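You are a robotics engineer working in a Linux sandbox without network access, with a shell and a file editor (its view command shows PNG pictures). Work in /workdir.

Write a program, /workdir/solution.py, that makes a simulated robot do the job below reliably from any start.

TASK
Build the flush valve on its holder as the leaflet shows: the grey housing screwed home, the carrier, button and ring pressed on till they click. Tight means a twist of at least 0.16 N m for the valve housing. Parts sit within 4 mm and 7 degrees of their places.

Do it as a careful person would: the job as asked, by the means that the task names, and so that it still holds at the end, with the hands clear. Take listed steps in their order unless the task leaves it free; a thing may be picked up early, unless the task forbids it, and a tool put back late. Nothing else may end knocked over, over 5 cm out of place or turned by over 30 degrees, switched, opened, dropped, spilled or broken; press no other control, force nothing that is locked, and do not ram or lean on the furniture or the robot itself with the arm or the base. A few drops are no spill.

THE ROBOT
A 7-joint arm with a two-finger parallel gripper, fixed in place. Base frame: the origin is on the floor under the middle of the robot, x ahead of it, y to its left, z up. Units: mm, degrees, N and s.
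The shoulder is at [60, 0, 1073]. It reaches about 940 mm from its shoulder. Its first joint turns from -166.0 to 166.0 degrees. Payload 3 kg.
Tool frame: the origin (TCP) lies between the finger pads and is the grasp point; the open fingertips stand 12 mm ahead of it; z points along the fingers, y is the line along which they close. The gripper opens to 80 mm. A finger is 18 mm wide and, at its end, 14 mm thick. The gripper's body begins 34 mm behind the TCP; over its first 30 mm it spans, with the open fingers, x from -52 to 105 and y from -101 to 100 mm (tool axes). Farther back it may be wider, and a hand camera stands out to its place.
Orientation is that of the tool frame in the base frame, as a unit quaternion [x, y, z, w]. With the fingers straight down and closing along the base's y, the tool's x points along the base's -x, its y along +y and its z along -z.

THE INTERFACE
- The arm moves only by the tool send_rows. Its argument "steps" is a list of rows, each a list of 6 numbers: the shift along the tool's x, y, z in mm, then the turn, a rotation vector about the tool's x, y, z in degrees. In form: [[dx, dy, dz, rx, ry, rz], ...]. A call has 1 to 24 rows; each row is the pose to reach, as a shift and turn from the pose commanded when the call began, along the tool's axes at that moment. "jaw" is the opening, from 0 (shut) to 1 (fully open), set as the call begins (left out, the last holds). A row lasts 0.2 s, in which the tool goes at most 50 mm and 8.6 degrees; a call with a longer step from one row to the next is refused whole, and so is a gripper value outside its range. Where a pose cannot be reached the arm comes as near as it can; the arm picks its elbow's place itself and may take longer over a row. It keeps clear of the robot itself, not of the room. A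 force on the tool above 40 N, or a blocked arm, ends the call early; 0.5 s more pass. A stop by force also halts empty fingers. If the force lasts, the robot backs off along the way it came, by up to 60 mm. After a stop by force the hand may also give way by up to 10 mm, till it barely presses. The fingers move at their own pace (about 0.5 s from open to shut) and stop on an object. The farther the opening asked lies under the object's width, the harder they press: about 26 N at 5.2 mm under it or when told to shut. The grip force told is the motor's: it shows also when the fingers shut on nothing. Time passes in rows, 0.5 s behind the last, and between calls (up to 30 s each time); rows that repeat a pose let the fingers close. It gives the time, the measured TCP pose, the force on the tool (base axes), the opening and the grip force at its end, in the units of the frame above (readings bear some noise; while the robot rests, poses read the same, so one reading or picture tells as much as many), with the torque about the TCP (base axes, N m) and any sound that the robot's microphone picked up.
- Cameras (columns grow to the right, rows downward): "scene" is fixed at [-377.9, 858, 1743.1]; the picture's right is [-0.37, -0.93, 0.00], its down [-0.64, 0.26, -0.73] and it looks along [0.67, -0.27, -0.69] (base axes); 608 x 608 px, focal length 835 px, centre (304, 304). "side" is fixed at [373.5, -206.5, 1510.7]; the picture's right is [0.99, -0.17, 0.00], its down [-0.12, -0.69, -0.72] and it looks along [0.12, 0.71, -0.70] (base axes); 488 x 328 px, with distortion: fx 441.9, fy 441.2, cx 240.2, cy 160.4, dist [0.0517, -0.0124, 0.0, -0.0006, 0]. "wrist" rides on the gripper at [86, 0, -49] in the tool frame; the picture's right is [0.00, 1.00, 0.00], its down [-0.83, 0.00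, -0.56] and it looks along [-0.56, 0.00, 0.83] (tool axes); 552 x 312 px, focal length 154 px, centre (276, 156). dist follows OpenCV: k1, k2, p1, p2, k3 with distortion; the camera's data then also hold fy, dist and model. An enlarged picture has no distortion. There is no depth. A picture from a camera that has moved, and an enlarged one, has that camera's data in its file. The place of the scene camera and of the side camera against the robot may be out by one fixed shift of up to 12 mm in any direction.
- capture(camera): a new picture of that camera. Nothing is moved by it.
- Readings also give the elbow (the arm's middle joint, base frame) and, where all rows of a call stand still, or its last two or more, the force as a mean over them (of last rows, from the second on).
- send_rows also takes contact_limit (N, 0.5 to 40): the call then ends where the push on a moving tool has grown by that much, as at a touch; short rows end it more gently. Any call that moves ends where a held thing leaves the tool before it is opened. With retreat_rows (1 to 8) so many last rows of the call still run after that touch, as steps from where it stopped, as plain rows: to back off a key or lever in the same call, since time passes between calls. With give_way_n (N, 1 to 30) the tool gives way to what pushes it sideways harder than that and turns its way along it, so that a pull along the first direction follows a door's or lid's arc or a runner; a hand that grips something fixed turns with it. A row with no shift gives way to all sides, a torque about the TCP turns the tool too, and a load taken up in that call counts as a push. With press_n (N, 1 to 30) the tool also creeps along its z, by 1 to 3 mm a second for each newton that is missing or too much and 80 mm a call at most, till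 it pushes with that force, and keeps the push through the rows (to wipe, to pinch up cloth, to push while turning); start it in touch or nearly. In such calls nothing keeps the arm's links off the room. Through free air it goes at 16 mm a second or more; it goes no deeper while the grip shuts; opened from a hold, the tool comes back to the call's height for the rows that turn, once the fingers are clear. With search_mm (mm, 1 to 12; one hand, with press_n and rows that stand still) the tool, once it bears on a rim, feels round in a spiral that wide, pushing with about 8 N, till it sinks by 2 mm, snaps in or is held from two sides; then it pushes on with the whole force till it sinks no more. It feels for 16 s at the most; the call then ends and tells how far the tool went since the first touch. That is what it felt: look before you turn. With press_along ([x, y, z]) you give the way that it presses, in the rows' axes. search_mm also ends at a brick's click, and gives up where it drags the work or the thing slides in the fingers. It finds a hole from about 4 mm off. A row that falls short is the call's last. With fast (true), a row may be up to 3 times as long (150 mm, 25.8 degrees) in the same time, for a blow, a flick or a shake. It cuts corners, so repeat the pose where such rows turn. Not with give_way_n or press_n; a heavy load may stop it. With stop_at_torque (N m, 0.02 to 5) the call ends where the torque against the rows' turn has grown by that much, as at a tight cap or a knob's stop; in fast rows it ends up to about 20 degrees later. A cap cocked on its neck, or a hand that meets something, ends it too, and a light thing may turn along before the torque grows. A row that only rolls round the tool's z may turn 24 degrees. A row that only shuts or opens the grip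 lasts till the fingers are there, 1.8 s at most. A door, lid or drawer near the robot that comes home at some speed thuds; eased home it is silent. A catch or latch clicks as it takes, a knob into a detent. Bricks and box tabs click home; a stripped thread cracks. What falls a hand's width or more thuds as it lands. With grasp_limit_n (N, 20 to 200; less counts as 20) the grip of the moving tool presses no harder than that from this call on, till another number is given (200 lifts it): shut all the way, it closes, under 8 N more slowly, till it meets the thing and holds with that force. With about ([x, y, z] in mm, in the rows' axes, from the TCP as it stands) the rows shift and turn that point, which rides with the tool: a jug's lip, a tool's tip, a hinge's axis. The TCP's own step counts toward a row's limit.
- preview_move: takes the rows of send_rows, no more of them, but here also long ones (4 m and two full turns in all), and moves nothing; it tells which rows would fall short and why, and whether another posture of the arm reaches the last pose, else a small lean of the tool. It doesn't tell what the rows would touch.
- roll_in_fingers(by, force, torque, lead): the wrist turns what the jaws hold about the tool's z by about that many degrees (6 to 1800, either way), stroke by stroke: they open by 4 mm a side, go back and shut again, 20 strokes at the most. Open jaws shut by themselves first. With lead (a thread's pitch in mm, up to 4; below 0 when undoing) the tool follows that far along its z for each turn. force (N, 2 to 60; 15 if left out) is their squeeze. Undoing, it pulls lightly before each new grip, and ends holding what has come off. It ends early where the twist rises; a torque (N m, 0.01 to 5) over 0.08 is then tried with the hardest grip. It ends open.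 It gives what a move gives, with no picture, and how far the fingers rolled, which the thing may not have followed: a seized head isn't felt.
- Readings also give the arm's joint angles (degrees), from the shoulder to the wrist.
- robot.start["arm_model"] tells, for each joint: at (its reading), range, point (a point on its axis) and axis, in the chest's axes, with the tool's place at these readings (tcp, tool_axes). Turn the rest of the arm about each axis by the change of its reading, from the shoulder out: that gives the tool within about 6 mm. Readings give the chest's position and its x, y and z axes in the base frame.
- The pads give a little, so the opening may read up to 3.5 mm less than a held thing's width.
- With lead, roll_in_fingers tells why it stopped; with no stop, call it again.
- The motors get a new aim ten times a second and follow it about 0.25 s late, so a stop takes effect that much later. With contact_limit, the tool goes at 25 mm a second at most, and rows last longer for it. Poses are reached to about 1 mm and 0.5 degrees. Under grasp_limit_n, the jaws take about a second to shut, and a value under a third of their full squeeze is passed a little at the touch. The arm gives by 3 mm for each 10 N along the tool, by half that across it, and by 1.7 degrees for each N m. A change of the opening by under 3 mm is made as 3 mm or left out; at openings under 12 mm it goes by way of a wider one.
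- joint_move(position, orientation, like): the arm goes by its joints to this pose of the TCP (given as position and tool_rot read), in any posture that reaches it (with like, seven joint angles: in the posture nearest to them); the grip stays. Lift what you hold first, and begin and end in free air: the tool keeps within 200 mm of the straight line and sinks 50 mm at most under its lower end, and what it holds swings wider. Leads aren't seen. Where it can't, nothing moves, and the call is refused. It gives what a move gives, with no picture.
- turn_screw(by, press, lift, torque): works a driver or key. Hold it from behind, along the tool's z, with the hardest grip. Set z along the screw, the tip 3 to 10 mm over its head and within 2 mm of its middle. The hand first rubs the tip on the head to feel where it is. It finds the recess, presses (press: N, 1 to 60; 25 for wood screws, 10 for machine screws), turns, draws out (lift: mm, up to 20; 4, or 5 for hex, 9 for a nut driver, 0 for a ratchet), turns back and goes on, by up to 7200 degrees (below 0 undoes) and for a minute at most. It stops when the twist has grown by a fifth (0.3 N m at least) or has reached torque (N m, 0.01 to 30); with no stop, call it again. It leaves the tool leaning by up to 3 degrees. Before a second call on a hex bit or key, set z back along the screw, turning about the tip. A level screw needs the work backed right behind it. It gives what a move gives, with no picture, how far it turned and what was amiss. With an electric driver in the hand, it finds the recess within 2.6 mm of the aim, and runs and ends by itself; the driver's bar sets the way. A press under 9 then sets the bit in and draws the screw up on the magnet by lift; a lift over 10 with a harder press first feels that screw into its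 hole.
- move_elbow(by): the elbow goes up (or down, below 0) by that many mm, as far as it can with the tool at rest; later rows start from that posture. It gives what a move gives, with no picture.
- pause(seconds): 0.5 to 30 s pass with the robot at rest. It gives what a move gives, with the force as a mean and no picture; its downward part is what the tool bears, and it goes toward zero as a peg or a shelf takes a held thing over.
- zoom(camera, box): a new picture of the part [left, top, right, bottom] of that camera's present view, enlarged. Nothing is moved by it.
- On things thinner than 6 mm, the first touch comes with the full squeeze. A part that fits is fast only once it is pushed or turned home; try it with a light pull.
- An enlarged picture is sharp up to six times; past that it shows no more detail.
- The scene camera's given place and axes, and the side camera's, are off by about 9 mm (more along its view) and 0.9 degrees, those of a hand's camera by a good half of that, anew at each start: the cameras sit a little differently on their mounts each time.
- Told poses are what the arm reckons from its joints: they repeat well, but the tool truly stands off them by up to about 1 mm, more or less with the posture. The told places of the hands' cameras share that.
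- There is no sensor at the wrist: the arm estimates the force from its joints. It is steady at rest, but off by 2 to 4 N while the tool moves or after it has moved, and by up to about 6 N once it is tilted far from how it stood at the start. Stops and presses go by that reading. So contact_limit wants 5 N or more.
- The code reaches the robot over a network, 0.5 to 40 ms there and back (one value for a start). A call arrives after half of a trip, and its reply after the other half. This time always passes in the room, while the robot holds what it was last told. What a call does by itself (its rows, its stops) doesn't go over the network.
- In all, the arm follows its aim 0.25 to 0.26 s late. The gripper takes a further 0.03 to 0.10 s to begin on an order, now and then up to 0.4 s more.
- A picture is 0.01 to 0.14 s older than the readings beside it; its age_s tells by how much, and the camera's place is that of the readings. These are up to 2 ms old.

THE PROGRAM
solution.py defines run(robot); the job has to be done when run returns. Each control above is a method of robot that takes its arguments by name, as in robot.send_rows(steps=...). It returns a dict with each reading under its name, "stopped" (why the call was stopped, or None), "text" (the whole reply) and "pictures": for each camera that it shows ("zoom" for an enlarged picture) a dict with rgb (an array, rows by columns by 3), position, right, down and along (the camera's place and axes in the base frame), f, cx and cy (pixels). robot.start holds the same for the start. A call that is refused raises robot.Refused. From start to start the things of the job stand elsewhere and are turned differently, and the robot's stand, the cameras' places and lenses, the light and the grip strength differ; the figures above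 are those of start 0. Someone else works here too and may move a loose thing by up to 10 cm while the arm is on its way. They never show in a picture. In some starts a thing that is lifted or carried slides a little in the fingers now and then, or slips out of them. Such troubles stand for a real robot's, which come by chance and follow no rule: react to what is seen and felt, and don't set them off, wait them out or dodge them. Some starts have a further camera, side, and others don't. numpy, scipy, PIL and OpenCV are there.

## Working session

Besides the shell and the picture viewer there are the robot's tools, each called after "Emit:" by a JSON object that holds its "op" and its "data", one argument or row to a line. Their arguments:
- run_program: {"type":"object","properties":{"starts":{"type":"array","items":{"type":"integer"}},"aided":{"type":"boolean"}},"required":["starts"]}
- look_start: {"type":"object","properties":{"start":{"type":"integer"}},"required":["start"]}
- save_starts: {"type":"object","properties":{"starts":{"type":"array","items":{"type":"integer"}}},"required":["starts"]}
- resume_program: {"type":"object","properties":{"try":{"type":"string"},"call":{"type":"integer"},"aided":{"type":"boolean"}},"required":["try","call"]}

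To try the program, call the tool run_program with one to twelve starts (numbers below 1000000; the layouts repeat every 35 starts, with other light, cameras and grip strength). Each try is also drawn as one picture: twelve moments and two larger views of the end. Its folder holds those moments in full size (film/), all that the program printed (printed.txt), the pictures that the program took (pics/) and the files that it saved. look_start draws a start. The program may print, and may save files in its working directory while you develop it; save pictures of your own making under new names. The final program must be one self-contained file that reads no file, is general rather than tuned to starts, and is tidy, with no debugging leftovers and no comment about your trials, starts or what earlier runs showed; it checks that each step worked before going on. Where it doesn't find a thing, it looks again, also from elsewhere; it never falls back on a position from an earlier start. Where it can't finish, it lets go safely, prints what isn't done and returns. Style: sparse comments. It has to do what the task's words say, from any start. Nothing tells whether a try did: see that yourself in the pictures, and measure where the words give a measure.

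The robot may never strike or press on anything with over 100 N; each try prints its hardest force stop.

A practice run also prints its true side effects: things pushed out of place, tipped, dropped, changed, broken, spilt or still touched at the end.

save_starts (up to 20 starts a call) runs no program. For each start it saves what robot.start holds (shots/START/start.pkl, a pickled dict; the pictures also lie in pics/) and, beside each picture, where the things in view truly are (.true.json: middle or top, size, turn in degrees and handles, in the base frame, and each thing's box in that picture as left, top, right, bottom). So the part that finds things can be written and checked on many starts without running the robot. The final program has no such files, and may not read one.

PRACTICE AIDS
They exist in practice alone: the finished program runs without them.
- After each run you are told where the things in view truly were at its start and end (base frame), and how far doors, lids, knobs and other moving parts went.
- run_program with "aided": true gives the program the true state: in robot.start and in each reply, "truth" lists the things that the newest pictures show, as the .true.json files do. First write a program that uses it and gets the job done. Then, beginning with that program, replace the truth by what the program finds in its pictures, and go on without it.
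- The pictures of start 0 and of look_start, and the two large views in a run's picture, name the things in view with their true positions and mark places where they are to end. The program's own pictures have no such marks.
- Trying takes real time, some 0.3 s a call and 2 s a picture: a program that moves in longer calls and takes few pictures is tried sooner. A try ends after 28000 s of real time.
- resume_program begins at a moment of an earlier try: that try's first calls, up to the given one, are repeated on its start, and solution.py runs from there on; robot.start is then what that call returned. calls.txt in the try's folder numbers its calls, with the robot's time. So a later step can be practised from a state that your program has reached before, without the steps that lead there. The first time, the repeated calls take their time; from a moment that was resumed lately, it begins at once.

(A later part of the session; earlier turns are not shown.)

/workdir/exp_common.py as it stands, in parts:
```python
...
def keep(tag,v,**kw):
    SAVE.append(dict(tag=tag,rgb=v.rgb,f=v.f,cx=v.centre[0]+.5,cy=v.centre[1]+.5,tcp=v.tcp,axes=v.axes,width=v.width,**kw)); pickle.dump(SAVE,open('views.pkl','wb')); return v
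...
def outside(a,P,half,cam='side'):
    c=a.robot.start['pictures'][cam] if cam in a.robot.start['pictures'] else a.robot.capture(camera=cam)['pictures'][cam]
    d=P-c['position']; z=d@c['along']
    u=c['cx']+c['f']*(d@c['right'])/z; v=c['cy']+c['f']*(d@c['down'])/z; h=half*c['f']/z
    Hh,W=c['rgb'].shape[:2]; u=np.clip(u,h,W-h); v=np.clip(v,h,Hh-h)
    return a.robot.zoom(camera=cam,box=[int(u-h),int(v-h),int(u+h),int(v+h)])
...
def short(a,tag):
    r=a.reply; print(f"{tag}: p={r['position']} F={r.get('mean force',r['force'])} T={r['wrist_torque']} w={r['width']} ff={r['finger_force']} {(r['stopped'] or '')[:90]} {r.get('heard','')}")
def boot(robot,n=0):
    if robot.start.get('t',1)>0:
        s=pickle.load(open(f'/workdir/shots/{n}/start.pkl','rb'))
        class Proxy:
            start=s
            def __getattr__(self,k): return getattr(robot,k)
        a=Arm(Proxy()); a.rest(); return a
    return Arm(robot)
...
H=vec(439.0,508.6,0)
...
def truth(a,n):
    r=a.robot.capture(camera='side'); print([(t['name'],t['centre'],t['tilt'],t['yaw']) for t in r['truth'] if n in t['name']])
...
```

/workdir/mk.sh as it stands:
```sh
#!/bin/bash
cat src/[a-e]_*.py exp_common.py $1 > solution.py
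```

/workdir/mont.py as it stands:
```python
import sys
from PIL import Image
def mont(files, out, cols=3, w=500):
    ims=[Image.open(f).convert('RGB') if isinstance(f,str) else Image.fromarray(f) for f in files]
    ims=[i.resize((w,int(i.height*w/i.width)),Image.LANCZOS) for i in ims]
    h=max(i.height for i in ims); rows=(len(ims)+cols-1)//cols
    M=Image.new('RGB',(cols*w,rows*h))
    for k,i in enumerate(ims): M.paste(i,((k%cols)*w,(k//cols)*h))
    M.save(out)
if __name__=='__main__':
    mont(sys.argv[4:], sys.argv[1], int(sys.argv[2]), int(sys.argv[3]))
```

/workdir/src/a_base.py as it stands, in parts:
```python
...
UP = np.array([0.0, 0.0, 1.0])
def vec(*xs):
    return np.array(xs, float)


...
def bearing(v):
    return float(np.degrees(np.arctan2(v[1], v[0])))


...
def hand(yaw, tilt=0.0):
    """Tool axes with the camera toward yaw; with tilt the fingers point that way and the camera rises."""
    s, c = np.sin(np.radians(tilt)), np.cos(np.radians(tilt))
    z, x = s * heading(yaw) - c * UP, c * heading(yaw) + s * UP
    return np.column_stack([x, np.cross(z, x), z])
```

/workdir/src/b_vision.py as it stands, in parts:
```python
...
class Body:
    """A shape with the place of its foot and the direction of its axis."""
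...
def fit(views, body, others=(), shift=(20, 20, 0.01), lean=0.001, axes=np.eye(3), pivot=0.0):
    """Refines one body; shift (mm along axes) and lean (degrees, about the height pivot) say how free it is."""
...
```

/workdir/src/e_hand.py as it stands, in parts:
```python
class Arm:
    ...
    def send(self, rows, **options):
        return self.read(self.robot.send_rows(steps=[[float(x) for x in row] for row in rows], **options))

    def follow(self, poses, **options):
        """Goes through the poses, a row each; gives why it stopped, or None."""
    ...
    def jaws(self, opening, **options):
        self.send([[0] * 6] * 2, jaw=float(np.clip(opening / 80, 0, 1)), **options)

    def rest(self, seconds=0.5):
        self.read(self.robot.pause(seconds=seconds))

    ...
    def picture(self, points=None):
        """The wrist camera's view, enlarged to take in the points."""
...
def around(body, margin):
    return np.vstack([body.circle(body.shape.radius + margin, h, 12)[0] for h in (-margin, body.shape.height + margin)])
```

Emit:
{"op": "resume_program", "data": {
  "try": "runs/009_start0",
  "call": 111,
  "aided": true
}}

```text
start 0: the program ran to its end; ended at 157 s after 31 calls; force stops 0; side effects: fv cage is still touched; picture: runs/010_start0/film.png
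truly, at the start (base frame, mm): valve seal middle [462.0, 628.0, 744.0], turned 140.0 degrees; overflow pipe middle [202.0, 628.0, 815.0], turned 20.0 degrees; large float middle [241.0, 707.0, 760.0], turned -53.0 degrees; small float middle [589.0, 532.0, 753.0], turned 47.0 degrees; valve housing middle [729.0, 275.0, 769.0], turned 79.0 degrees; button carrier middle [386.0, 673.0, 757.0], turned -96.0 degrees; half flush button middle [402.0, 366.0, 749.0], turned -144.0 degrees; full flush ring middle [657.0, 205.0, 746.0], turned 154.0 degrees
truly, at the end (base frame, mm): valve seal middle [439.0, 509.0, 786.0], turned 140.0 degrees; overflow pipe middle [438.0, 509.0, 865.0], turned -1.0 degrees; large float middle [439.0, 509.0, 814.0], turned -66.0 degrees; small float middle [589.0, 532.0, 753.0], turned 47.0 degrees; valve housing middle [438.0, 509.0, 824.0], turned 83.0 degrees; button carrier middle [386.0, 673.0, 757.0], turned -96.0 degrees; half flush button middle [402.0, 366.0, 749.0], turned -144.0 degrees; full flush ring middle [657.0, 205.0, 746.0], turned 154.0 degrees; flush valve leaflet middle [633.0, 755.0, 873.0], turned -60.0 degrees
t [439.7 508.4 850.8]: p=[439.7, 508.4, 926.8] F=[0.63, 2.7, 2.24] T=[0.06, 0.42, -0.11] w=57.8 ff=25.6  
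  foot [439.6 508.5 845.2]: p=[439.6, 508.5, 921.2] F=[0.67, 3.28, 1.34] T=[0.07, 0.32, -0.12] w=57.8 ff=25.9  
  foot [439.7 508.7 839.9]: p=[439.7, 508.7, 915.9] F=[1.33, 5.18, 1.17] T=[0.15, 0.48, -0.29] w=57.8 ff=25.6  
  foot [439.59 508.59 835.2 ]: p=[439.6, 508.7, 911.2] F=[-0.12, 6.25, 1.17] T=[0.1, 0.62, -0.55] w=57.8 ff=26.2  
  foot [439.5 508.7 830.2]: p=[439.5, 508.7, 906.2] F=[-0.04, 5.34, 1.86] T=[0.27, 0.59, -0.33] w=57.8 ff=25.9  
  foot [439.3 508.  825.5]: p=[439.3, 508.0, 901.5] F=[0.18, 3.22, 0.39] T=[0.12, 0.33, 0.03] w=57.8 ff=26.3  
  foot [439.1 508.3 820. ]: p=[439.1, 508.3, 896.0] F=[-0.02, 4.73, 2.1] T=[0.14, 0.44, -0.16] w=57.8 ff=25.9  
  foot [439.01 508.41 815.1 ]: p=[439.0, 508.3, 891.1] F=[1.32, 3.86, 1.3] T=[0.16, 0.36, -0.13] w=57.8 ff=26.3  
  foot [439.2 508.4 810.1]: p=[439.2, 508.4, 886.1] F=[0.51, 3.92, 2.04] T=[0.12, 0.52, -0.33] w=57.8 ff=26.1  
  foot [439.  508.4 805.1]: p=[439.0, 508.4, 881.1] F=[1.39, 4.83, 1.6] T=[0.06, 0.37, -0.2] w=57.8 ff=25.9  
  foot [439.19 508.19 800.4 ]: p=[439.2, 508.3, 876.4] F=[0.6, 4.48, 1.62] T=[0.08, 0.43, -0.32] w=57.8 ff=26.3  
  foot [439.1 508.2 795.6]: p=[439.1, 508.2, 871.6] F=[1.84, 3.9, 1.2] T=[0.0, 0.43, -0.36] w=57.8 ff=25.7  
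  foot [439.  508.4 790.1]: p=[439.0, 508.4, 866.1] F=[-0.05, 3.94, 1.1] T=[0.13, 0.43, -0.05] w=57.8 ff=26.3  
  foot [439.3 508.5 784.9]: p=[439.3, 508.5, 860.9] F=[-0.06, 3.91, 2.25] T=[0.17, 0.52, -0.18] w=57.8 ff=25.8  
  foot [439.  508.4 780. ]: p=[439.0, 508.4, 856.0] F=[1.5, 4.01, 1.57] T=[0.08, 0.56, -0.17] w=57.8 ff=26.1  
  foot [438.47 508.37 774.6 ]: p=[438.5, 508.8, 850.6] F=[1.57, 6.08, -0.49] T=[0.05, 0.47, -0.31] w=57.8 ff=25.8  
  foot [438.47 508.26 774.6 ]: p=[438.5, 508.8, 850.6] F=[-1.7, 2.4, 10.89] T=[-0.09, 0.59, -0.31] w=57.8 ff=26.2  
  foot [438.47 508.36 774.6 ]: p=[438.5, 508.9, 850.6] F=[-4.44, -0.96, 23.22] T=[-0.21, 0.75, -0.31] w=57.8 ff=26.3  
[('valve seal', [439.0, 509.0, 786.0], 0, 140.0), ('overflow pipe', [438.0, 509.0, 865.0], 0, -1.0), ('large float', [439.0, 509.0, 814.0], 0, -66.0), ('small float', [589.0, 532.0, 753.0], 0, 47.0), ('valve housing', [438.0, 509.0, 824.0], 0, 83.0), ('button carrier', [386.0, 673.0, 757.0], 0, -96.0), ('half flush button', [402.0, 366.0, 749.0], 0, -144.0), ('full flush ring', [657.0, 205.0, 746.0], 0, 154.0), ('flush valve leaflet', [633.0, 755.0, 873.0], 0, -60.0)]
```

```bash
cd /workdir; cat runs/010_start0/printed.txt | cut -c1-660; python3 mont.py v/a.png 4 480 $(ls runs/010_start0/pics/*.png | tail -8); tail -7 runs/010_start0/calls.txt
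```

```text
over: p=[437.9, 509.2, 1026.5] F=[0.7, 4.5, 0.7] T=[-0.08, 0.43, -0.28] w=57.8 ff=26.8  
mid: p=[439.1, 508.6, 936.1] F=[0.6, 2.4, 2.3] T=[0.14, 0.6, 0.0] w=57.8 ff=25.9  
  foot [440.  508.2 855.3]: p=[440.0, 508.2, 931.3] F=[-0.21, 3.24, 1.45] T=[0.08, 0.43, -0.16] w=57.8 ff=26.0  
  foot [439.7 508.4 850.8]: p=[439.7, 508.4, 926.8] F=[0.63, 2.7, 2.24] T=[0.06, 0.42, -0.11] w=57.8 ff=25.6  
  foot [439.6 508.5 845.2]: p=[439.6, 508.5, 921.2] F=[0.67, 3.28, 1.34] T=[0.07, 0.32, -0.12] w=57.8 ff=25.9  
  foot [439.7 508.7 839.9]: p=[439.7, 508.7, 915.9] F=[1.33, 5.18, 1.17] T=[0.15, 0.48, -0.29] w=57.8 ff=25.6  
  foot [439.59 508.59 835.2 ]: p=[439.6, 508.7, 911.2] F=[-0.12, 6.25, 1.17] T=[0.1, 0.62, -0.55] w=57.8 ff=26.2  
  foot [439.5 508.7 830.2]: p=[439.5, 508.7, 906.2] F=[-0.04, 5.34, 1.86] T=[0.27, 0.59, -0.33] w=57.8 ff=25.9  
  foot [439.3 508.  825.5]: p=[439.3, 508.0, 901.5] F=[0.18, 3.22, 0.39] T=[0.12, 0.33, 0.03] w=57.8 ff=26.3  
  foot [439.1 508.3 820. ]: p=[439.1, 508.3, 896.0] F=[-0.02, 4.73, 2.1] T=[0.14, 0.44, -0.16] w=57.8 ff=25.9  
  foot [439.01 508.41 815.1 ]: p=[439.0, 508.3, 891.1] F=[1.32, 3.86, 1.3] T=[0.16, 0.36, -0.13] w=57.8 ff=26.3  
  foot [439.2 508.4 810.1]: p=[439.2, 508.4, 886.1] F=[0.51, 3.92, 2.04] T=[0.12, 0.52, -0.33] w=57.8 ff=26.1  
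  foot [439.  508.4 805.1]: p=[439.0, 508.4, 881.1] F=[1.39, 4.83, 1.6] T=[0.06, 0.37, -0.2] w=57.8 ff=25.9  
  foot [439.19 508.19 800.4 ]: p=[439.2, 508.3, 876.4] F=[0.6, 4.48, 1.62] T=[0.08, 0.43, -0.32] w=57.8 ff=26.3  
  foot [439.1 508.2 795.6]: p=[439.1, 508.2, 871.6] F=[1.84, 3.9, 1.2] T=[0.0, 0.43, -0.36] w=57.8 ff=25.7  
  foot [439.  508.4 790.1]: p=[439.0, 508.4, 866.1] F=[-0.05, 3.94, 1.1] T=[0.13, 0.43, -0.05] w=57.8 ff=26.3  
  foot [439.3 508.5 784.9]: p=[439.3, 508.5, 860.9] F=[-0.06, 3.91, 2.25] T=[0.17, 0.52, -0.18] w=57.8 ff=25.8  
  foot [439.  508.4 780. ]: p=[439.0, 508.4, 856.0] F=[1.5, 4.01, 1.57] T=[0.08, 0.56, -0.17] w=57.8 ff=26.1  
  foot [438.47 508.37 774.6 ]: p=[438.5, 508.8, 850.6] F=[1.57, 6.08, -0.49] T=[0.05, 0.47, -0.31] w=57.8 ff=25.8  
  foot [438.47 508.26 774.6 ]: p=[438.5, 508.8, 850.6] F=[-1.7, 2.4, 10.89] T=[-0.09, 0.59, -0.31] w=57.8 ff=26.2  
  foot [438.47 508.36 774.6 ]: p=[438.5, 508.9, 850.6] F=[-4.44, -0.96, 23.22] T=[-0.21, 0.75, -0.31] w=57.8 ff=26.3  
[('valve seal', [439.0, 509.0, 786.0], 0, 140.0), ('overflow pipe', [438.0, 509.0, 865.0], 0, -1.0), ('large float', [439.0, 509.0, 814.0], 0, -66.0), ('small float', [589.0, 532.0, 753.0], 0, 47.0), ('valve housing', [438.0, 509.0, 824.0], 0, 83.0), ('button carrier', [386.0, 673.0, 757.0], 0, -96.0), ('half flush button', [402.0, 366.0, 749.0], 0, -144.0), ('full flush ring', [657.0, 205.0, 746.0], 0, 154.0), ('flush valve leaflet', [633.0, 755.0, 873.0], 0, -60.0)]
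136 154.8 s send_rows
137 156.0 s send_rows
138 157.1 s send_rows
139 157.2 s zoom
140 157.2 s zoom
141 157.2 s capture
142 157.3 s capture
```

View /workdir/v/a.png

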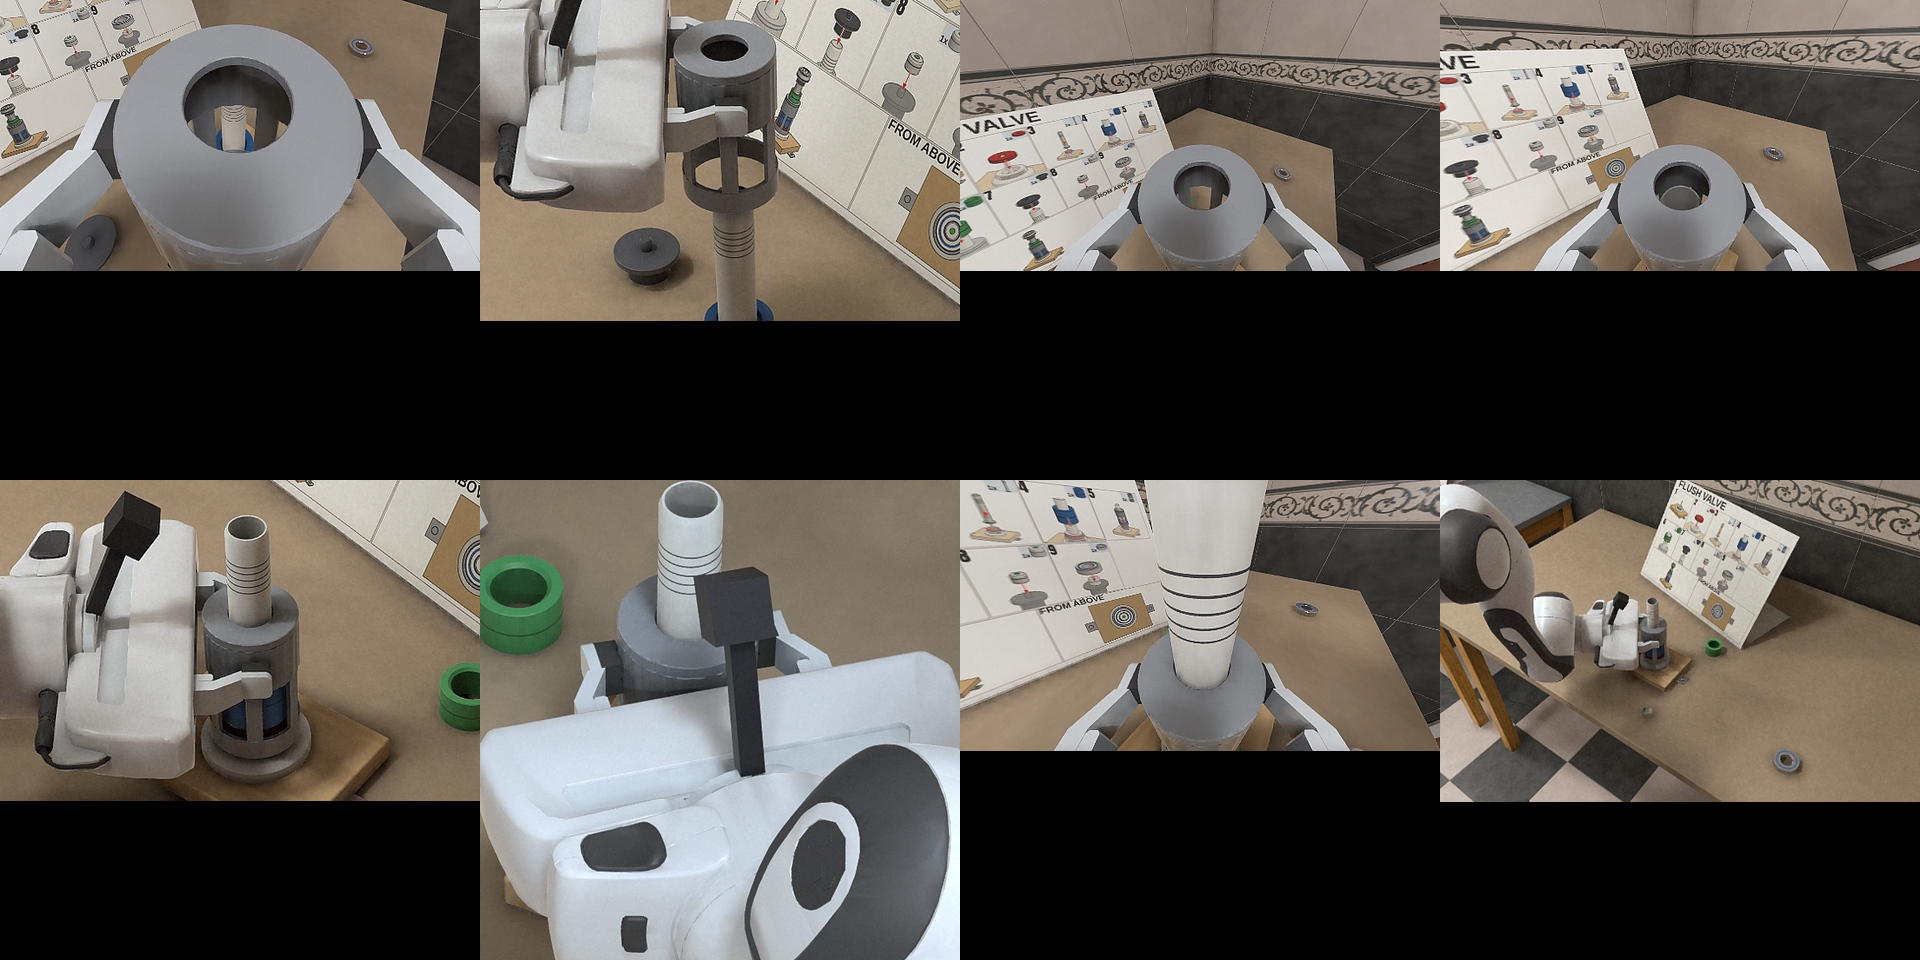

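```bash
cd /workdir; cat > exp6.py <<'EOF'
def run(robot):
    a=boot(robot); a.mount[:]=[-6,-.66,6.7,-.42,.04,.32]
    z=850.0; y0,y1=23,-37
    def arc(ya,yb,za,zb,step=6,**kw):
        n=int(np.ceil(abs(yb-ya)/step))
        return a.follow([(vec(*H[:2],za+(zb-za)*k/n),hand(ya+(yb-ya)*k/n,90)) for k in range(1,n+1)],**kw)
    arc(-7,y1,z,z-.3); short(a,'first'); print(a.q)
    for k in range(16):
        a.jaws(75); arc(y1,y0,z,z); a.rest(); short(a,'back'); 
        if k<3: print(a.q)
        v=keep(f'k{k}',a.picture(around(Body('housing',[*H[:2],772]),3)))
        b,s=fit([v],Body('housing',[*H[:2],774-k*.5]),[Body('pipe',[*H[:2],790])],shift=(1,1,3)); print('   fit',b.foot,s)
        if k%3==0: truth(a,'housing')
        a.jaws(0); short(a,'shut')
        st=arc(y0,y1,z,z-.5,stop_at_torque=0.6); short(a,f'stroke {k} yaw {bearing(a.axes[:,2]):.0f}')
        if st: break
    truth(a,'')
EOF
./mk.sh exp6.py
```

```text
(no output)
```

Emit:
{"op": "resume_program", "data": {
  "try": "runs/010_start0",
  "call": 136,
  "aided": true
}}

```text
start 0: the program ran to its end; ended at 268 s after 79 calls; force stops 0; side effects: fv cage is still touched; picture: runs/011_start0/film.png
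truly, at the start (base frame, mm): valve seal middle [462.0, 628.0, 744.0], turned 140.0 degrees; overflow pipe middle [202.0, 628.0, 815.0], turned 20.0 degrees; large float middle [241.0, 707.0, 760.0], turned -53.0 degrees; small float middle [589.0, 532.0, 753.0], turned 47.0 degrees; valve housing middle [729.0, 275.0, 769.0], turned 79.0 degrees; button carrier middle [386.0, 673.0, 757.0], turned -96.0 degrees; half flush button middle [402.0, 366.0, 749.0], turned -144.0 degrees; full flush ring middle [657.0, 205.0, 746.0], turned 154.0 degrees
truly, at the end (base frame, mm): valve seal middle [439.0, 509.0, 786.0], turned 140.0 degrees; overflow pipe middle [438.0, 509.0, 865.0], turned -1.0 degrees; large float middle [439.0, 509.0, 814.0], turned -66.0 degrees; small float middle [589.0, 532.0, 753.0], turned 47.0 degrees; valve housing middle [438.0, 509.0, 820.0], turned 71.0 degrees; button carrier middle [386.0, 673.0, 757.0], turned -96.0 degrees; half flush button middle [402.0, 366.0, 749.0], turned -144.0 degrees; full flush ring middle [657.0, 205.0, 746.0], turned 154.0 degrees; flush valve leaflet middle [633.0, 755.0, 873.0], turned -60.0 degrees
7 ff=0.1  
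   fit [437.   508.17 773.3 ] 0.9879518072289156
[('valve housing', [438.0, 509.0, 822.0], 0, 58.0)]
shut: p=[438.2, 508.4, 848.7] F=[1.22, 3.29, -0.13] T=[0.03, 0.26, -0.18] w=58.0 ff=26.3  
stroke 6 yaw -38: p=[438.3, 509.2, 848.6] F=[-0.2, 7.7, 2.2] T=[0.15, 0.41, 0.08] w=58.0 ff=26.1  
back: p=[438.4, 509.2, 850.2] F=[0.31, 3.98, 0.81] T=[0.09, 0.54, -0.13] w=75.0 ff=0.1  
   fit [436.98 508.28 772.83] 1.0
shut: p=[438.6, 508.8, 850.3] F=[0.87, 3.17, 0.41] T=[0.07, 0.51, -0.15] w=57.6 ff=25.9  
stroke 7 yaw -37: p=[438.7, 509.1, 850.1] F=[1.6, 4.5, 2.2] T=[0.18, 0.48, 0.01] w=57.5 ff=26.5  
back: p=[438.8, 508.5, 849.4] F=[1.11, 3.45, 1.72] T=[0.02, 0.5, -0.07] w=74.5 ff=0.0  
   fit [437.05 508.24 772.72] 0.9873417721518988
shut: p=[438.7, 508.7, 849.4] F=[1.59, 3.83, 1.89] T=[0.08, 0.57, -0.08] w=57.8 ff=25.9  
stroke 8 yaw -37: p=[438.8, 508.9, 849.4] F=[-1.9, 4.9, 0.6] T=[-0.02, 0.49, 0.0] w=57.8 ff=25.9  
back: p=[438.0, 508.6, 849.0] F=[2.83, 1.39, 2.7] T=[-0.08, 0.65, 0.01] w=74.7 ff=0.1  
   fit [437.09 508.12 772.24] 1.0
[('valve housing', [438.0, 509.0, 821.0], 0, -122.0)]
shut: p=[438.1, 508.3, 849.0] F=[2.94, 1.54, 2.24] T=[-0.06, 0.62, -0.04] w=58.0 ff=26.4  
stroke 9 yaw -37: p=[438.2, 509.2, 849.0] F=[-0.5, 6.5, 2.3] T=[0.07, 0.55, 0.14] w=58.0 ff=26.1  
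back: p=[438.5, 508.0, 850.3] F=[1.01, 2.15, 1.4] T=[-0.08, 0.55, -0.01] w=75.0 ff=0.1  
   fit [437.08 508.23 771.96] 0.9875
shut: p=[438.2, 508.4, 850.6] F=[1.57, 2.88, 1.11] T=[-0.04, 0.51, 0.01] w=57.5 ff=26.3  
stroke 10 yaw -37: p=[438.4, 509.3, 850.2] F=[-3.2, 3.6, 6.7] T=[0.25, 0.27, -0.04] w=57.5 ff=26.1  
back: p=[440.8, 507.8, 848.5] F=[1.09, 2.84, 3.35] T=[-0.06, 0.8, -0.05] w=75.5 ff=0.1  
   fit [437.05 508.28 771.47] 1.0
shut: p=[440.0, 509.0, 848.9] F=[1.01, 5.02, 2.94] T=[-0.16, 0.65, -0.13] w=57.8 ff=26.2  
stroke 11 yaw -29: p=[438.3, 509.2, 848.8] F=[-1.8, 5.3, 2.1] T=[0.19, 0.27, -0.03] w=58.1 ff=25.7 stopped in row 10: the torque grew by the amount asked; the commanded pose is now the meas 
[('valve seal', [439.0, 509.0, 786.0], 0, 140.0), ('overflow pipe', [438.0, 509.0, 865.0], 0, -1.0), ('large float', [439.0, 509.0, 814.0], 0, -66.0), ('small float', [589.0, 532.0, 753.0], 0, 47.0), ('valve housing', [438.0, 509.0, 820.0], 0, 71.0), ('button carrier', [386.0, 673.0, 757.0], 0, -96.0), ('half flush button', [402.0, 366.0, 749.0], 0, -144.0), ('full flush ring', [657.0, 205.0, 746.0], 0, 154.0), ('flush valve leaflet', [633.0, 755.0, 873.0], 0, -60.0)]
```

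```bash
cd /workdir; cat runs/011_start0/printed.txt | cut -c1-460; tail -3 runs/011_start0/calls.txt
```

```text
first: p=[438.9, 509.1, 850.7] F=[-0.9, 5.4, 5.1] T=[-0.34, 0.21, -0.14] w=57.8 ff=25.7  
[ 73.4  58.7  -0.6  82.2 -73.7 102.3 -37.7]
back: p=[438.4, 508.6, 849.8] F=[1.57, 3.2, 0.12] T=[0.09, 0.46, -0.17] w=74.7 ff=0.0  
[  74.8   37.8  -10.   124.  -133.7   72.3   -9.4]
   fit [436.99 508.11 775.24] 1.0
[('valve housing', [438.0, 509.0, 824.0], 0, 59.0)]
shut: p=[438.5, 508.4, 849.8] F=[1.03, 3.08, 0.14] T=[0.1, 0.42, -0.2] w=58.1 ff=25.8  
stroke 0 yaw -37: p=[438.7, 508.8, 849.6] F=[-4.1, 3.1, 3.3] T=[-0.04, 0.56, -0.12] w=58.1 ff=26.4  
back: p=[438.7, 508.8, 850.2] F=[1.55, 3.32, 1.1] T=[0.06, 0.65, -0.2] w=75.1 ff=0.1  
[  75.    37.8  -10.3  124.  -133.8   72.3   -8.7]
   fit [437.03 508.35 774.89] 0.9873417721518988
shut: p=[438.6, 508.8, 850.1] F=[1.31, 3.55, 1.19] T=[0.07, 0.66, -0.22] w=57.8 ff=25.5  
stroke 1 yaw -37: p=[438.8, 509.1, 850.0] F=[-2.6, 4.1, 2.2] T=[0.18, 0.18, -0.02] w=57.6 ff=25.6  
back: p=[438.6, 509.0, 849.2] F=[1.65, 3.66, 0.83] T=[0.03, 0.61, -0.21] w=74.6 ff=0.0  
[  75.5   38.1  -10.8  123.9 -133.8   72.4   -8.6]
   fit [436.85 508.33 774.53] 1.0
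shut: p=[438.7, 508.8, 849.2] F=[1.74, 3.38, 0.89] T=[0.0, 0.6, -0.25] w=57.8 ff=26.2  
stroke 2 yaw -37: p=[438.8, 509.0, 849.2] F=[0.3, 4.5, 1.9] T=[-0.07, 0.59, 0.03] w=57.8 ff=26.1  
back: p=[438.2, 508.9, 849.9] F=[2.51, 3.34, 0.42] T=[-0.14, 0.64, -0.16] w=74.7 ff=0.1  
   fit [437.06 508.2  774.31] 0.9878048780487805
[('valve housing', [438.0, 509.0, 823.0], 0, -121.0)]
shut: p=[438.3, 508.6, 849.9] F=[2.6, 3.4, 0.59] T=[-0.17, 0.59, -0.23] w=58.1 ff=26.3  
stroke 3 yaw -37: p=[438.6, 509.2, 849.7] F=[-1.2, 5.3, 1.3] T=[0.12, 0.32, -0.24] w=58.1 ff=26.0  
back: p=[438.6, 508.6, 849.9] F=[0.91, 3.7, 1.89] T=[0.02, 0.59, -0.17] w=75.1 ff=0.0  
   fit [436.94 508.19 773.86] 0.9875
shut: p=[438.6, 508.7, 849.9] F=[0.89, 3.73, 1.93] T=[0.02, 0.59, -0.17] w=57.5 ff=26.5  
stroke 4 yaw -37: p=[438.7, 509.0, 849.7] F=[-1.4, 5.7, 1.6] T=[0.07, 0.3, -0.23] w=57.5 ff=26.6  
back: p=[439.5, 508.6, 850.4] F=[0.84, 3.12, 1.61] T=[-0.06, 0.58, -0.2] w=75.5 ff=0.1  
   fit [437.08 508.18 773.71] 1.0
shut: p=[439.3, 508.9, 850.4] F=[1.29, 4.8, 2.11] T=[-0.04, 0.6, -0.13] w=57.8 ff=26.2  
stroke 5 yaw -37: p=[439.4, 508.7, 850.3] F=[1.5, 7.8, 5.4] T=[0.06, 0.23, -0.22] w=57.8 ff=25.9  
back: p=[438.3, 508.2, 848.7] F=[1.31, 3.02, 0.06] T=[0.07, 0.33, -0.22] w=74.7 ff=0.1  
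   fit [437.   508.17 773.3 ] 0.9879518072289156
[('valve housing', [438.0, 509.0, 822.0], 0, 58.0)]
shut: p=[438.2, 508.4, 848.7] F=[1.22, 3.29, -0.13] T=[0.03, 0.26, -0.18] w=58.0 ff=26.3  
stroke 6 yaw -38: p=[438.3, 509.2, 848.6] F=[-0.2, 7.7, 2.2] T=[0.15, 0.41, 0.08] w=58.0 ff=26.1  
back: p=[438.4, 509.2, 850.2] F=[0.31, 3.98, 0.81] T=[0.09, 0.54, -0.13] w=75.0 ff=0.1  
   fit [436.98 508.28 772.83] 1.0
shut: p=[438.6, 508.8, 850.3] F=[0.87, 3.17, 0.41] T=[0.07, 0.51, -0.15] w=57.6 ff=25.9  
stroke 7 yaw -37: p=[438.7, 509.1, 850.1] F=[1.6, 4.5, 2.2] T=[0.18, 0.48, 0.01] w=57.5 ff=26.5  
back: p=[438.8, 508.5, 849.4] F=[1.11, 3.45, 1.72] T=[0.02, 0.5, -0.07] w=74.5 ff=0.0  
   fit [437.05 508.24 772.72] 0.9873417721518988
shut: p=[438.7, 508.7, 849.4] F=[1.59, 3.83, 1.89] T=[0.08, 0.57, -0.08] w=57.8 ff=25.9  
stroke 8 yaw -37: p=[438.8, 508.9, 849.4] F=[-1.9, 4.9, 0.6] T=[-0.02, 0.49, 0.0] w=57.8 ff=25.9  
back: p=[438.0, 508.6, 849.0] F=[2.83, 1.39, 2.7] T=[-0.08, 0.65, 0.01] w=74.7 ff=0.1  
   fit [437.09 508.12 772.24] 1.0
[('valve housing', [438.0, 509.0, 821.0], 0, -122.0)]
shut: p=[438.1, 508.3, 849.0] F=[2.94, 1.54, 2.24] T=[-0.06, 0.62, -0.04] w=58.0 ff=26.4  
stroke 9 yaw -37: p=[438.2, 509.2, 849.0] F=[-0.5, 6.5, 2.3] T=[0.07, 0.55, 0.14] w=58.0 ff=26.1  
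back: p=[438.5, 508.0, 850.3] F=[1.01, 2.15, 1.4] T=[-0.08, 0.55, -0.01] w=75.0 ff=0.1  
   fit [437.08 508.23 771.96] 0.9875
shut: p=[438.2, 508.4, 850.6] F=[1.57, 2.88, 1.11] T=[-0.04, 0.51, 0.01] w=57.5 ff=26.3  
stroke 10 yaw -37: p=[438.4, 509.3, 850.2] F=[-3.2, 3.6, 6.7] T=[0.25, 0.27, -0.04] w=57.5 ff=26.1  
back: p=[440.8, 507.8, 848.5] F=[1.09, 2.84, 3.35] T=[-0.06, 0.8, -0.05] w=75.5 ff=0.1  
   fit [437.05 508.28 771.47] 1.0
shut: p=[440.0, 509.0, 848.9] F=[1.01, 5.02, 2.94] T=[-0.16, 0.65, -0.13] w=57.8 ff=26.2  
stroke 11 yaw -29: p=[438.3, 509.2, 848.8] F=[-1.8, 5.3, 2.1] T=[0.19, 0.27, -0.03] w=58.1 ff=25.7 stopped in row 10: the torque grew by the amount asked; the commanded pose is now the meas 
[('valve seal', [439.0, 509.0, 786.0], 0, 140.0), ('overflow pipe', [438.0, 509.0, 865.0], 0, -1.0), ('large float', [439.0, 509.0, 814.0], 0, -66.0), ('small float', [589.0, 532.0, 753.0], 0, 47.0), ('valve housing', [438.0, 509.0, 820.0], 0, 71.0), ('button carrier', [386.0, 673.0, 757.0], 0, -96.0), ('half flush button', [402.0, 366.0, 749.0], 0, -144.0), ('full flush ring', [657.0, 205.0, 746.0], 0, 154.0), ('flush valve leaflet', [633.0, 755.0, 873.0]
213 265.8 s send_rows
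214 268.4 s send_rows
215 268.4 s capture
```

```bash
cd /workdir; cat > exp7.py <<'EOF'
def run(robot):
    a=boot(robot); a.mount[:]=[-6,-.66,6.7,-.42,.04,.32]
    z=848.8
    def arc(ya,yb,za,zb,step=6,**kw):
        n=int(np.ceil(abs(yb-ya)/step))
        return a.follow([(vec(*H[:2],za+(zb-za)*k/n),hand(ya+(yb-ya)*k/n,90)) for k in range(1,n+1)],**kw)
    short(a,'start'); a.jaws(75); short(a,'open'); truth(a,'housing'); arc(-29,23,z,z); arc(23,20,z,z); a.jaws(0); short(a,'shut')
    for k in range(26):
        a.send([[0,0,0,-2,0,0]]*3); short(a,f'yaw {bearing(a.axes[:,2]):.1f}')
        if k%4==3: truth(a,'housing')
    a.jaws(75); short(a,'open')
    outside(a,H+UP*790,60)
EOF
./mk.sh exp7.py
```

```text
(no output)
```

Emit:
{"op": "resume_program", "data": {
  "try": "runs/011_start0",
  "call": 214,
  "aided": true
}}

```text
start 0: the program ran to its end; ended at 306 s after 40 calls; force stops 0; side effects: none; picture: runs/012_start0/film.png
truly, at the start (base frame, mm): valve seal middle [462.0, 628.0, 744.0], turned 140.0 degrees; overflow pipe middle [202.0, 628.0, 815.0], turned 20.0 degrees; large float middle [241.0, 707.0, 760.0], turned -53.0 degrees; small float middle [589.0, 532.0, 753.0], turned 47.0 degrees; valve housing middle [729.0, 275.0, 769.0], turned 79.0 degrees; button carrier middle [386.0, 673.0, 757.0], turned -96.0 degrees; half flush button middle [402.0, 366.0, 749.0], turned -144.0 degrees; full flush ring middle [657.0, 205.0, 746.0], turned 154.0 degrees
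truly, at the end (base frame, mm): valve seal middle [439.0, 509.0, 786.0], turned 140.0 degrees; overflow pipe middle [438.0, 509.0, 865.0], turned -1.0 degrees; large float middle [439.0, 509.0, 814.0], turned -66.0 degrees; small float middle [589.0, 532.0, 753.0], turned 47.0 degrees; valve housing middle [438.0, 509.0, 820.0], turned 68.0 degrees; button carrier middle [386.0, 673.0, 757.0], turned -96.0 degrees; half flush button middle [402.0, 366.0, 749.0], turned -144.0 degrees; full flush ring middle [657.0, 205.0, 746.0], turned 154.0 degrees; flush valve leaflet middle [633.0, 755.0, 873.0], turned -60.0 degrees
 2.44] T=[0.05, 0.48, 0.49] w=58.0 ff=25.9  
[('valve housing', [438.0, 509.0, 820.0], 0, 68.0)]
yaw 11.5: p=[438.6, 508.9, 848.8] F=[-0.74, 0.56, 2.08] T=[0.11, 0.53, 0.74] w=58.0 ff=26.2  
yaw 11.2: p=[438.7, 508.9, 849.0] F=[-0.05, -0.2, 2.26] T=[0.15, 0.41, 1.46] w=58.0 ff=26.1  
yaw 7.0: p=[440.8, 509.2, 848.7] F=[4.03, 4.75, 2.78] T=[-0.24, 0.7, 1.15] w=58.0 ff=25.7  
yaw 4.6: p=[439.5, 509.0, 848.9] F=[1.37, 1.32, 2.31] T=[0.12, 0.51, 0.16] w=57.8 ff=26.1  
[('valve housing', [438.0, 509.0, 820.0], 0, 68.0)]
yaw 3.0: p=[438.5, 508.9, 848.9] F=[-0.15, 1.02, 3.36] T=[0.26, 0.48, 0.13] w=57.6 ff=25.4  
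yaw 1.5: p=[438.3, 508.9, 848.9] F=[0.43, 1.36, 2.9] T=[0.24, 0.6, 0.37] w=57.8 ff=25.9  
yaw -0.7: p=[439.0, 508.7, 848.9] F=[-0.51, 0.93, 3.13] T=[-0.06, 0.46, 0.55] w=57.9 ff=26.0  
yaw -2.3: p=[439.9, 508.5, 848.9] F=[2.18, 0.49, 2.72] T=[0.08, 0.52, 0.7] w=58.0 ff=25.7  
[('valve housing', [438.0, 509.0, 820.0], 0, 68.0)]
yaw -4.5: p=[441.2, 508.5, 849.0] F=[4.8, 3.0, 1.89] T=[0.06, 0.4, 0.71] w=58.3 ff=25.8  
yaw -7.1: p=[440.4, 508.7, 848.8] F=[4.23, 2.01, 1.91] T=[-0.03, 0.51, 0.48] w=57.9 ff=25.8  
yaw -8.8: p=[439.5, 508.6, 848.9] F=[2.61, 2.3, 3.09] T=[0.06, 0.44, 0.62] w=58.0 ff=26.7  
yaw -10.7: p=[438.6, 509.1, 848.9] F=[0.12, 1.64, 3.62] T=[0.08, 0.43, 0.67] w=58.0 ff=26.1  
[('valve housing', [438.0, 509.0, 820.0], 0, 68.0)]
yaw -11.2: p=[438.6, 509.1, 848.9] F=[-0.81, 0.78, 4.59] T=[0.1, 0.36, 1.23] w=58.0 ff=26.3  
yaw -15.3: p=[440.2, 508.6, 849.0] F=[2.79, 4.9, 2.03] T=[-0.01, 0.36, 0.04] w=57.9 ff=25.4  
yaw -17.2: p=[439.2, 508.8, 849.0] F=[0.06, 3.64, 2.67] T=[0.14, 0.27, 0.14] w=57.8 ff=25.7  
yaw -19.2: p=[439.0, 509.0, 849.0] F=[-1.76, 2.5, 3.45] T=[0.1, 0.49, 0.26] w=57.6 ff=25.4  
[('valve housing', [438.0, 509.0, 820.0], 0, 68.0)]
yaw -20.6: p=[438.6, 509.2, 848.8] F=[-2.88, 1.22, 3.04] T=[0.16, 0.15, 0.3] w=57.6 ff=25.7  
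yaw -22.5: p=[438.6, 509.3, 848.8] F=[-3.87, 1.55, 2.75] T=[-0.02, 0.23, 0.72] w=57.6 ff=25.4  
yaw -24.7: p=[439.1, 508.8, 848.9] F=[-1.0, 1.69, 2.59] T=[0.13, 0.32, 0.61] w=57.6 ff=25.5  
yaw -26.5: p=[439.6, 508.6, 848.9] F=[0.71, -0.25, 2.44] T=[0.04, 0.23, 0.79] w=57.8 ff=25.8  
[('valve housing', [438.0, 509.0, 820.0], 0, 68.0)]
yaw -28.7: p=[439.8, 508.3, 849.0] F=[-0.54, -0.3, 3.65] T=[0.14, 0.28, 0.89] w=57.9 ff=26.6  
yaw -30.9: p=[439.1, 508.8, 848.9] F=[-0.57, 1.8, 3.79] T=[0.07, 0.29, 0.55] w=58.0 ff=26.1  
open: p=[439.3, 509.1, 849.0] F=[0.73, 4.22, 3.4] T=[0.22, 0.33, -0.16] w=75.0 ff=0.0
```

```bash
cd /workdir; cat runs/012_start0/printed.txt | cut -c1-260; head -8 runs/012_start0/calls.txt | tail -1; tail -3 runs/012_start0/calls.txt
```

```text
start: p=[438.6, 509.2, 848.8] F=[-1.74, 5.28, 2.08] T=[0.21, 0.29, -0.02] w=58.0 ff=25.9  
open: p=[439.5, 508.9, 848.9] F=[0.29, 4.32, 1.38] T=[0.11, 0.2, -0.11] w=75.0 ff=0.1  
[('valve housing', [438.0, 509.0, 820.0], 0, 71.0)]
shut: p=[439.3, 508.8, 849.2] F=[1.74, 4.26, 0.97] T=[-0.08, 0.45, -0.26] w=57.8 ff=26.3  
yaw 18.4: p=[439.3, 508.8, 849.2] F=[2.81, 2.29, 0.79] T=[-0.06, 0.52, 0.04] w=57.8 ff=25.5  
yaw 17.0: p=[439.4, 508.9, 849.2] F=[3.08, 0.35, 0.84] T=[0.13, 0.47, 0.72] w=57.9 ff=25.7  
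yaw 15.0: p=[440.1, 509.2, 848.9] F=[2.4, 0.48, 1.55] T=[-0.18, 0.53, 0.57] w=57.9 ff=25.9  
yaw 13.2: p=[439.1, 508.9, 848.8] F=[1.79, 2.32, 2.44] T=[0.05, 0.48, 0.49] w=58.0 ff=25.9  
[('valve housing', [438.0, 509.0, 820.0], 0, 68.0)]
yaw 11.5: p=[438.6, 508.9, 848.8] F=[-0.74, 0.56, 2.08] T=[0.11, 0.53, 0.74] w=58.0 ff=26.2  
yaw 11.2: p=[438.7, 508.9, 849.0] F=[-0.05, -0.2, 2.26] T=[0.15, 0.41, 1.46] w=58.0 ff=26.1  
yaw 7.0: p=[440.8, 509.2, 848.7] F=[4.03, 4.75, 2.78] T=[-0.24, 0.7, 1.15] w=58.0 ff=25.7  
yaw 4.6: p=[439.5, 509.0, 848.9] F=[1.37, 1.32, 2.31] T=[0.12, 0.51, 0.16] w=57.8 ff=26.1  
[('valve housing', [438.0, 509.0, 820.0], 0, 68.0)]
yaw 3.0: p=[438.5, 508.9, 848.9] F=[-0.15, 1.02, 3.36] T=[0.26, 0.48, 0.13] w=57.6 ff=25.4  
yaw 1.5: p=[438.3, 508.9, 848.9] F=[0.43, 1.36, 2.9] T=[0.24, 0.6, 0.37] w=57.8 ff=25.9  
yaw -0.7: p=[439.0, 508.7, 848.9] F=[-0.51, 0.93, 3.13] T=[-0.06, 0.46, 0.55] w=57.9 ff=26.0  
yaw -2.3: p=[439.9, 508.5, 848.9] F=[2.18, 0.49, 2.72] T=[0.08, 0.52, 0.7] w=58.0 ff=25.7  
[('valve housing', [438.0, 509.0, 820.0], 0, 68.0)]
yaw -4.5: p=[441.2, 508.5, 849.0] F=[4.8, 3.0, 1.89] T=[0.06, 0.4, 0.71] w=58.3 ff=25.8  
yaw -7.1: p=[440.4, 508.7, 848.8] F=[4.23, 2.01, 1.91] T=[-0.03, 0.51, 0.48] w=57.9 ff=25.8  
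yaw -8.8: p=[439.5, 508.6, 848.9] F=[2.61, 2.3, 3.09] T=[0.06, 0.44, 0.62] w=58.0 ff=26.7  
yaw -10.7: p=[438.6, 509.1, 848.9] F=[0.12, 1.64, 3.62] T=[0.08, 0.43, 0.67] w=58.0 ff=26.1  
[('valve housing', [438.0, 509.0, 820.0], 0, 68.0)]
yaw -11.2: p=[438.6, 509.1, 848.9] F=[-0.81, 0.78, 4.59] T=[0.1, 0.36, 1.23] w=58.0 ff=26.3  
yaw -15.3: p=[440.2, 508.6, 849.0] F=[2.79, 4.9, 2.03] T=[-0.01, 0.36, 0.04] w=57.9 ff=25.4  
yaw -17.2: p=[439.2, 508.8, 849.0] F=[0.06, 3.64, 2.67] T=[0.14, 0.27, 0.14] w=57.8 ff=25.7  
yaw -19.2: p=[439.0, 509.0, 849.0] F=[-1.76, 2.5, 3.45] T=[0.1, 0.49, 0.26] w=57.6 ff=25.4  
[('valve housing', [438.0, 509.0, 820.0], 0, 68.0)]
yaw -20.6: p=[438.6, 509.2, 848.8] F=[-2.88, 1.22, 3.04] T=[0.16, 0.15, 0.3] w=57.6 ff=25.7  
yaw -22.5: p=[438.6, 509.3, 848.8] F=[-3.87, 1.55, 2.75] T=[-0.02, 0.23, 0.72] w=57.6 ff=25.4  
yaw -24.7: p=[439.1, 508.8, 848.9] F=[-1.0, 1.69, 2.59] T=[0.13, 0.32, 0.61] w=57.6 ff=25.5  
yaw -26.5: p=[439.6, 508.6, 848.9] F=[0.71, -0.25, 2.44] T=[0.04, 0.23, 0.79] w=57.8 ff=25.8  
[('valve housing', [438.0, 509.0, 820.0], 0, 68.0)]
yaw -28.7: p=[439.8, 508.3, 849.0] F=[-0.54, -0.3, 3.65] T=[0.14, 0.28, 0.89] w=57.9 ff=26.6  
yaw -30.9: p=[439.1, 508.8, 848.9] F=[-0.57, 1.8, 3.79] T=[0.07, 0.29, 0.55] w=58.0 ff=26.1  
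open: p=[439.3, 509.1, 849.0] F=[0.73, 4.22, 3.4] T=[0.22, 0.33, -0.16] w=75.0 ff=0.0  
8 10.1 s send_rows
252 305.2 s send_rows
253 306.4 s send_rows
254 306.4 s zoom
```

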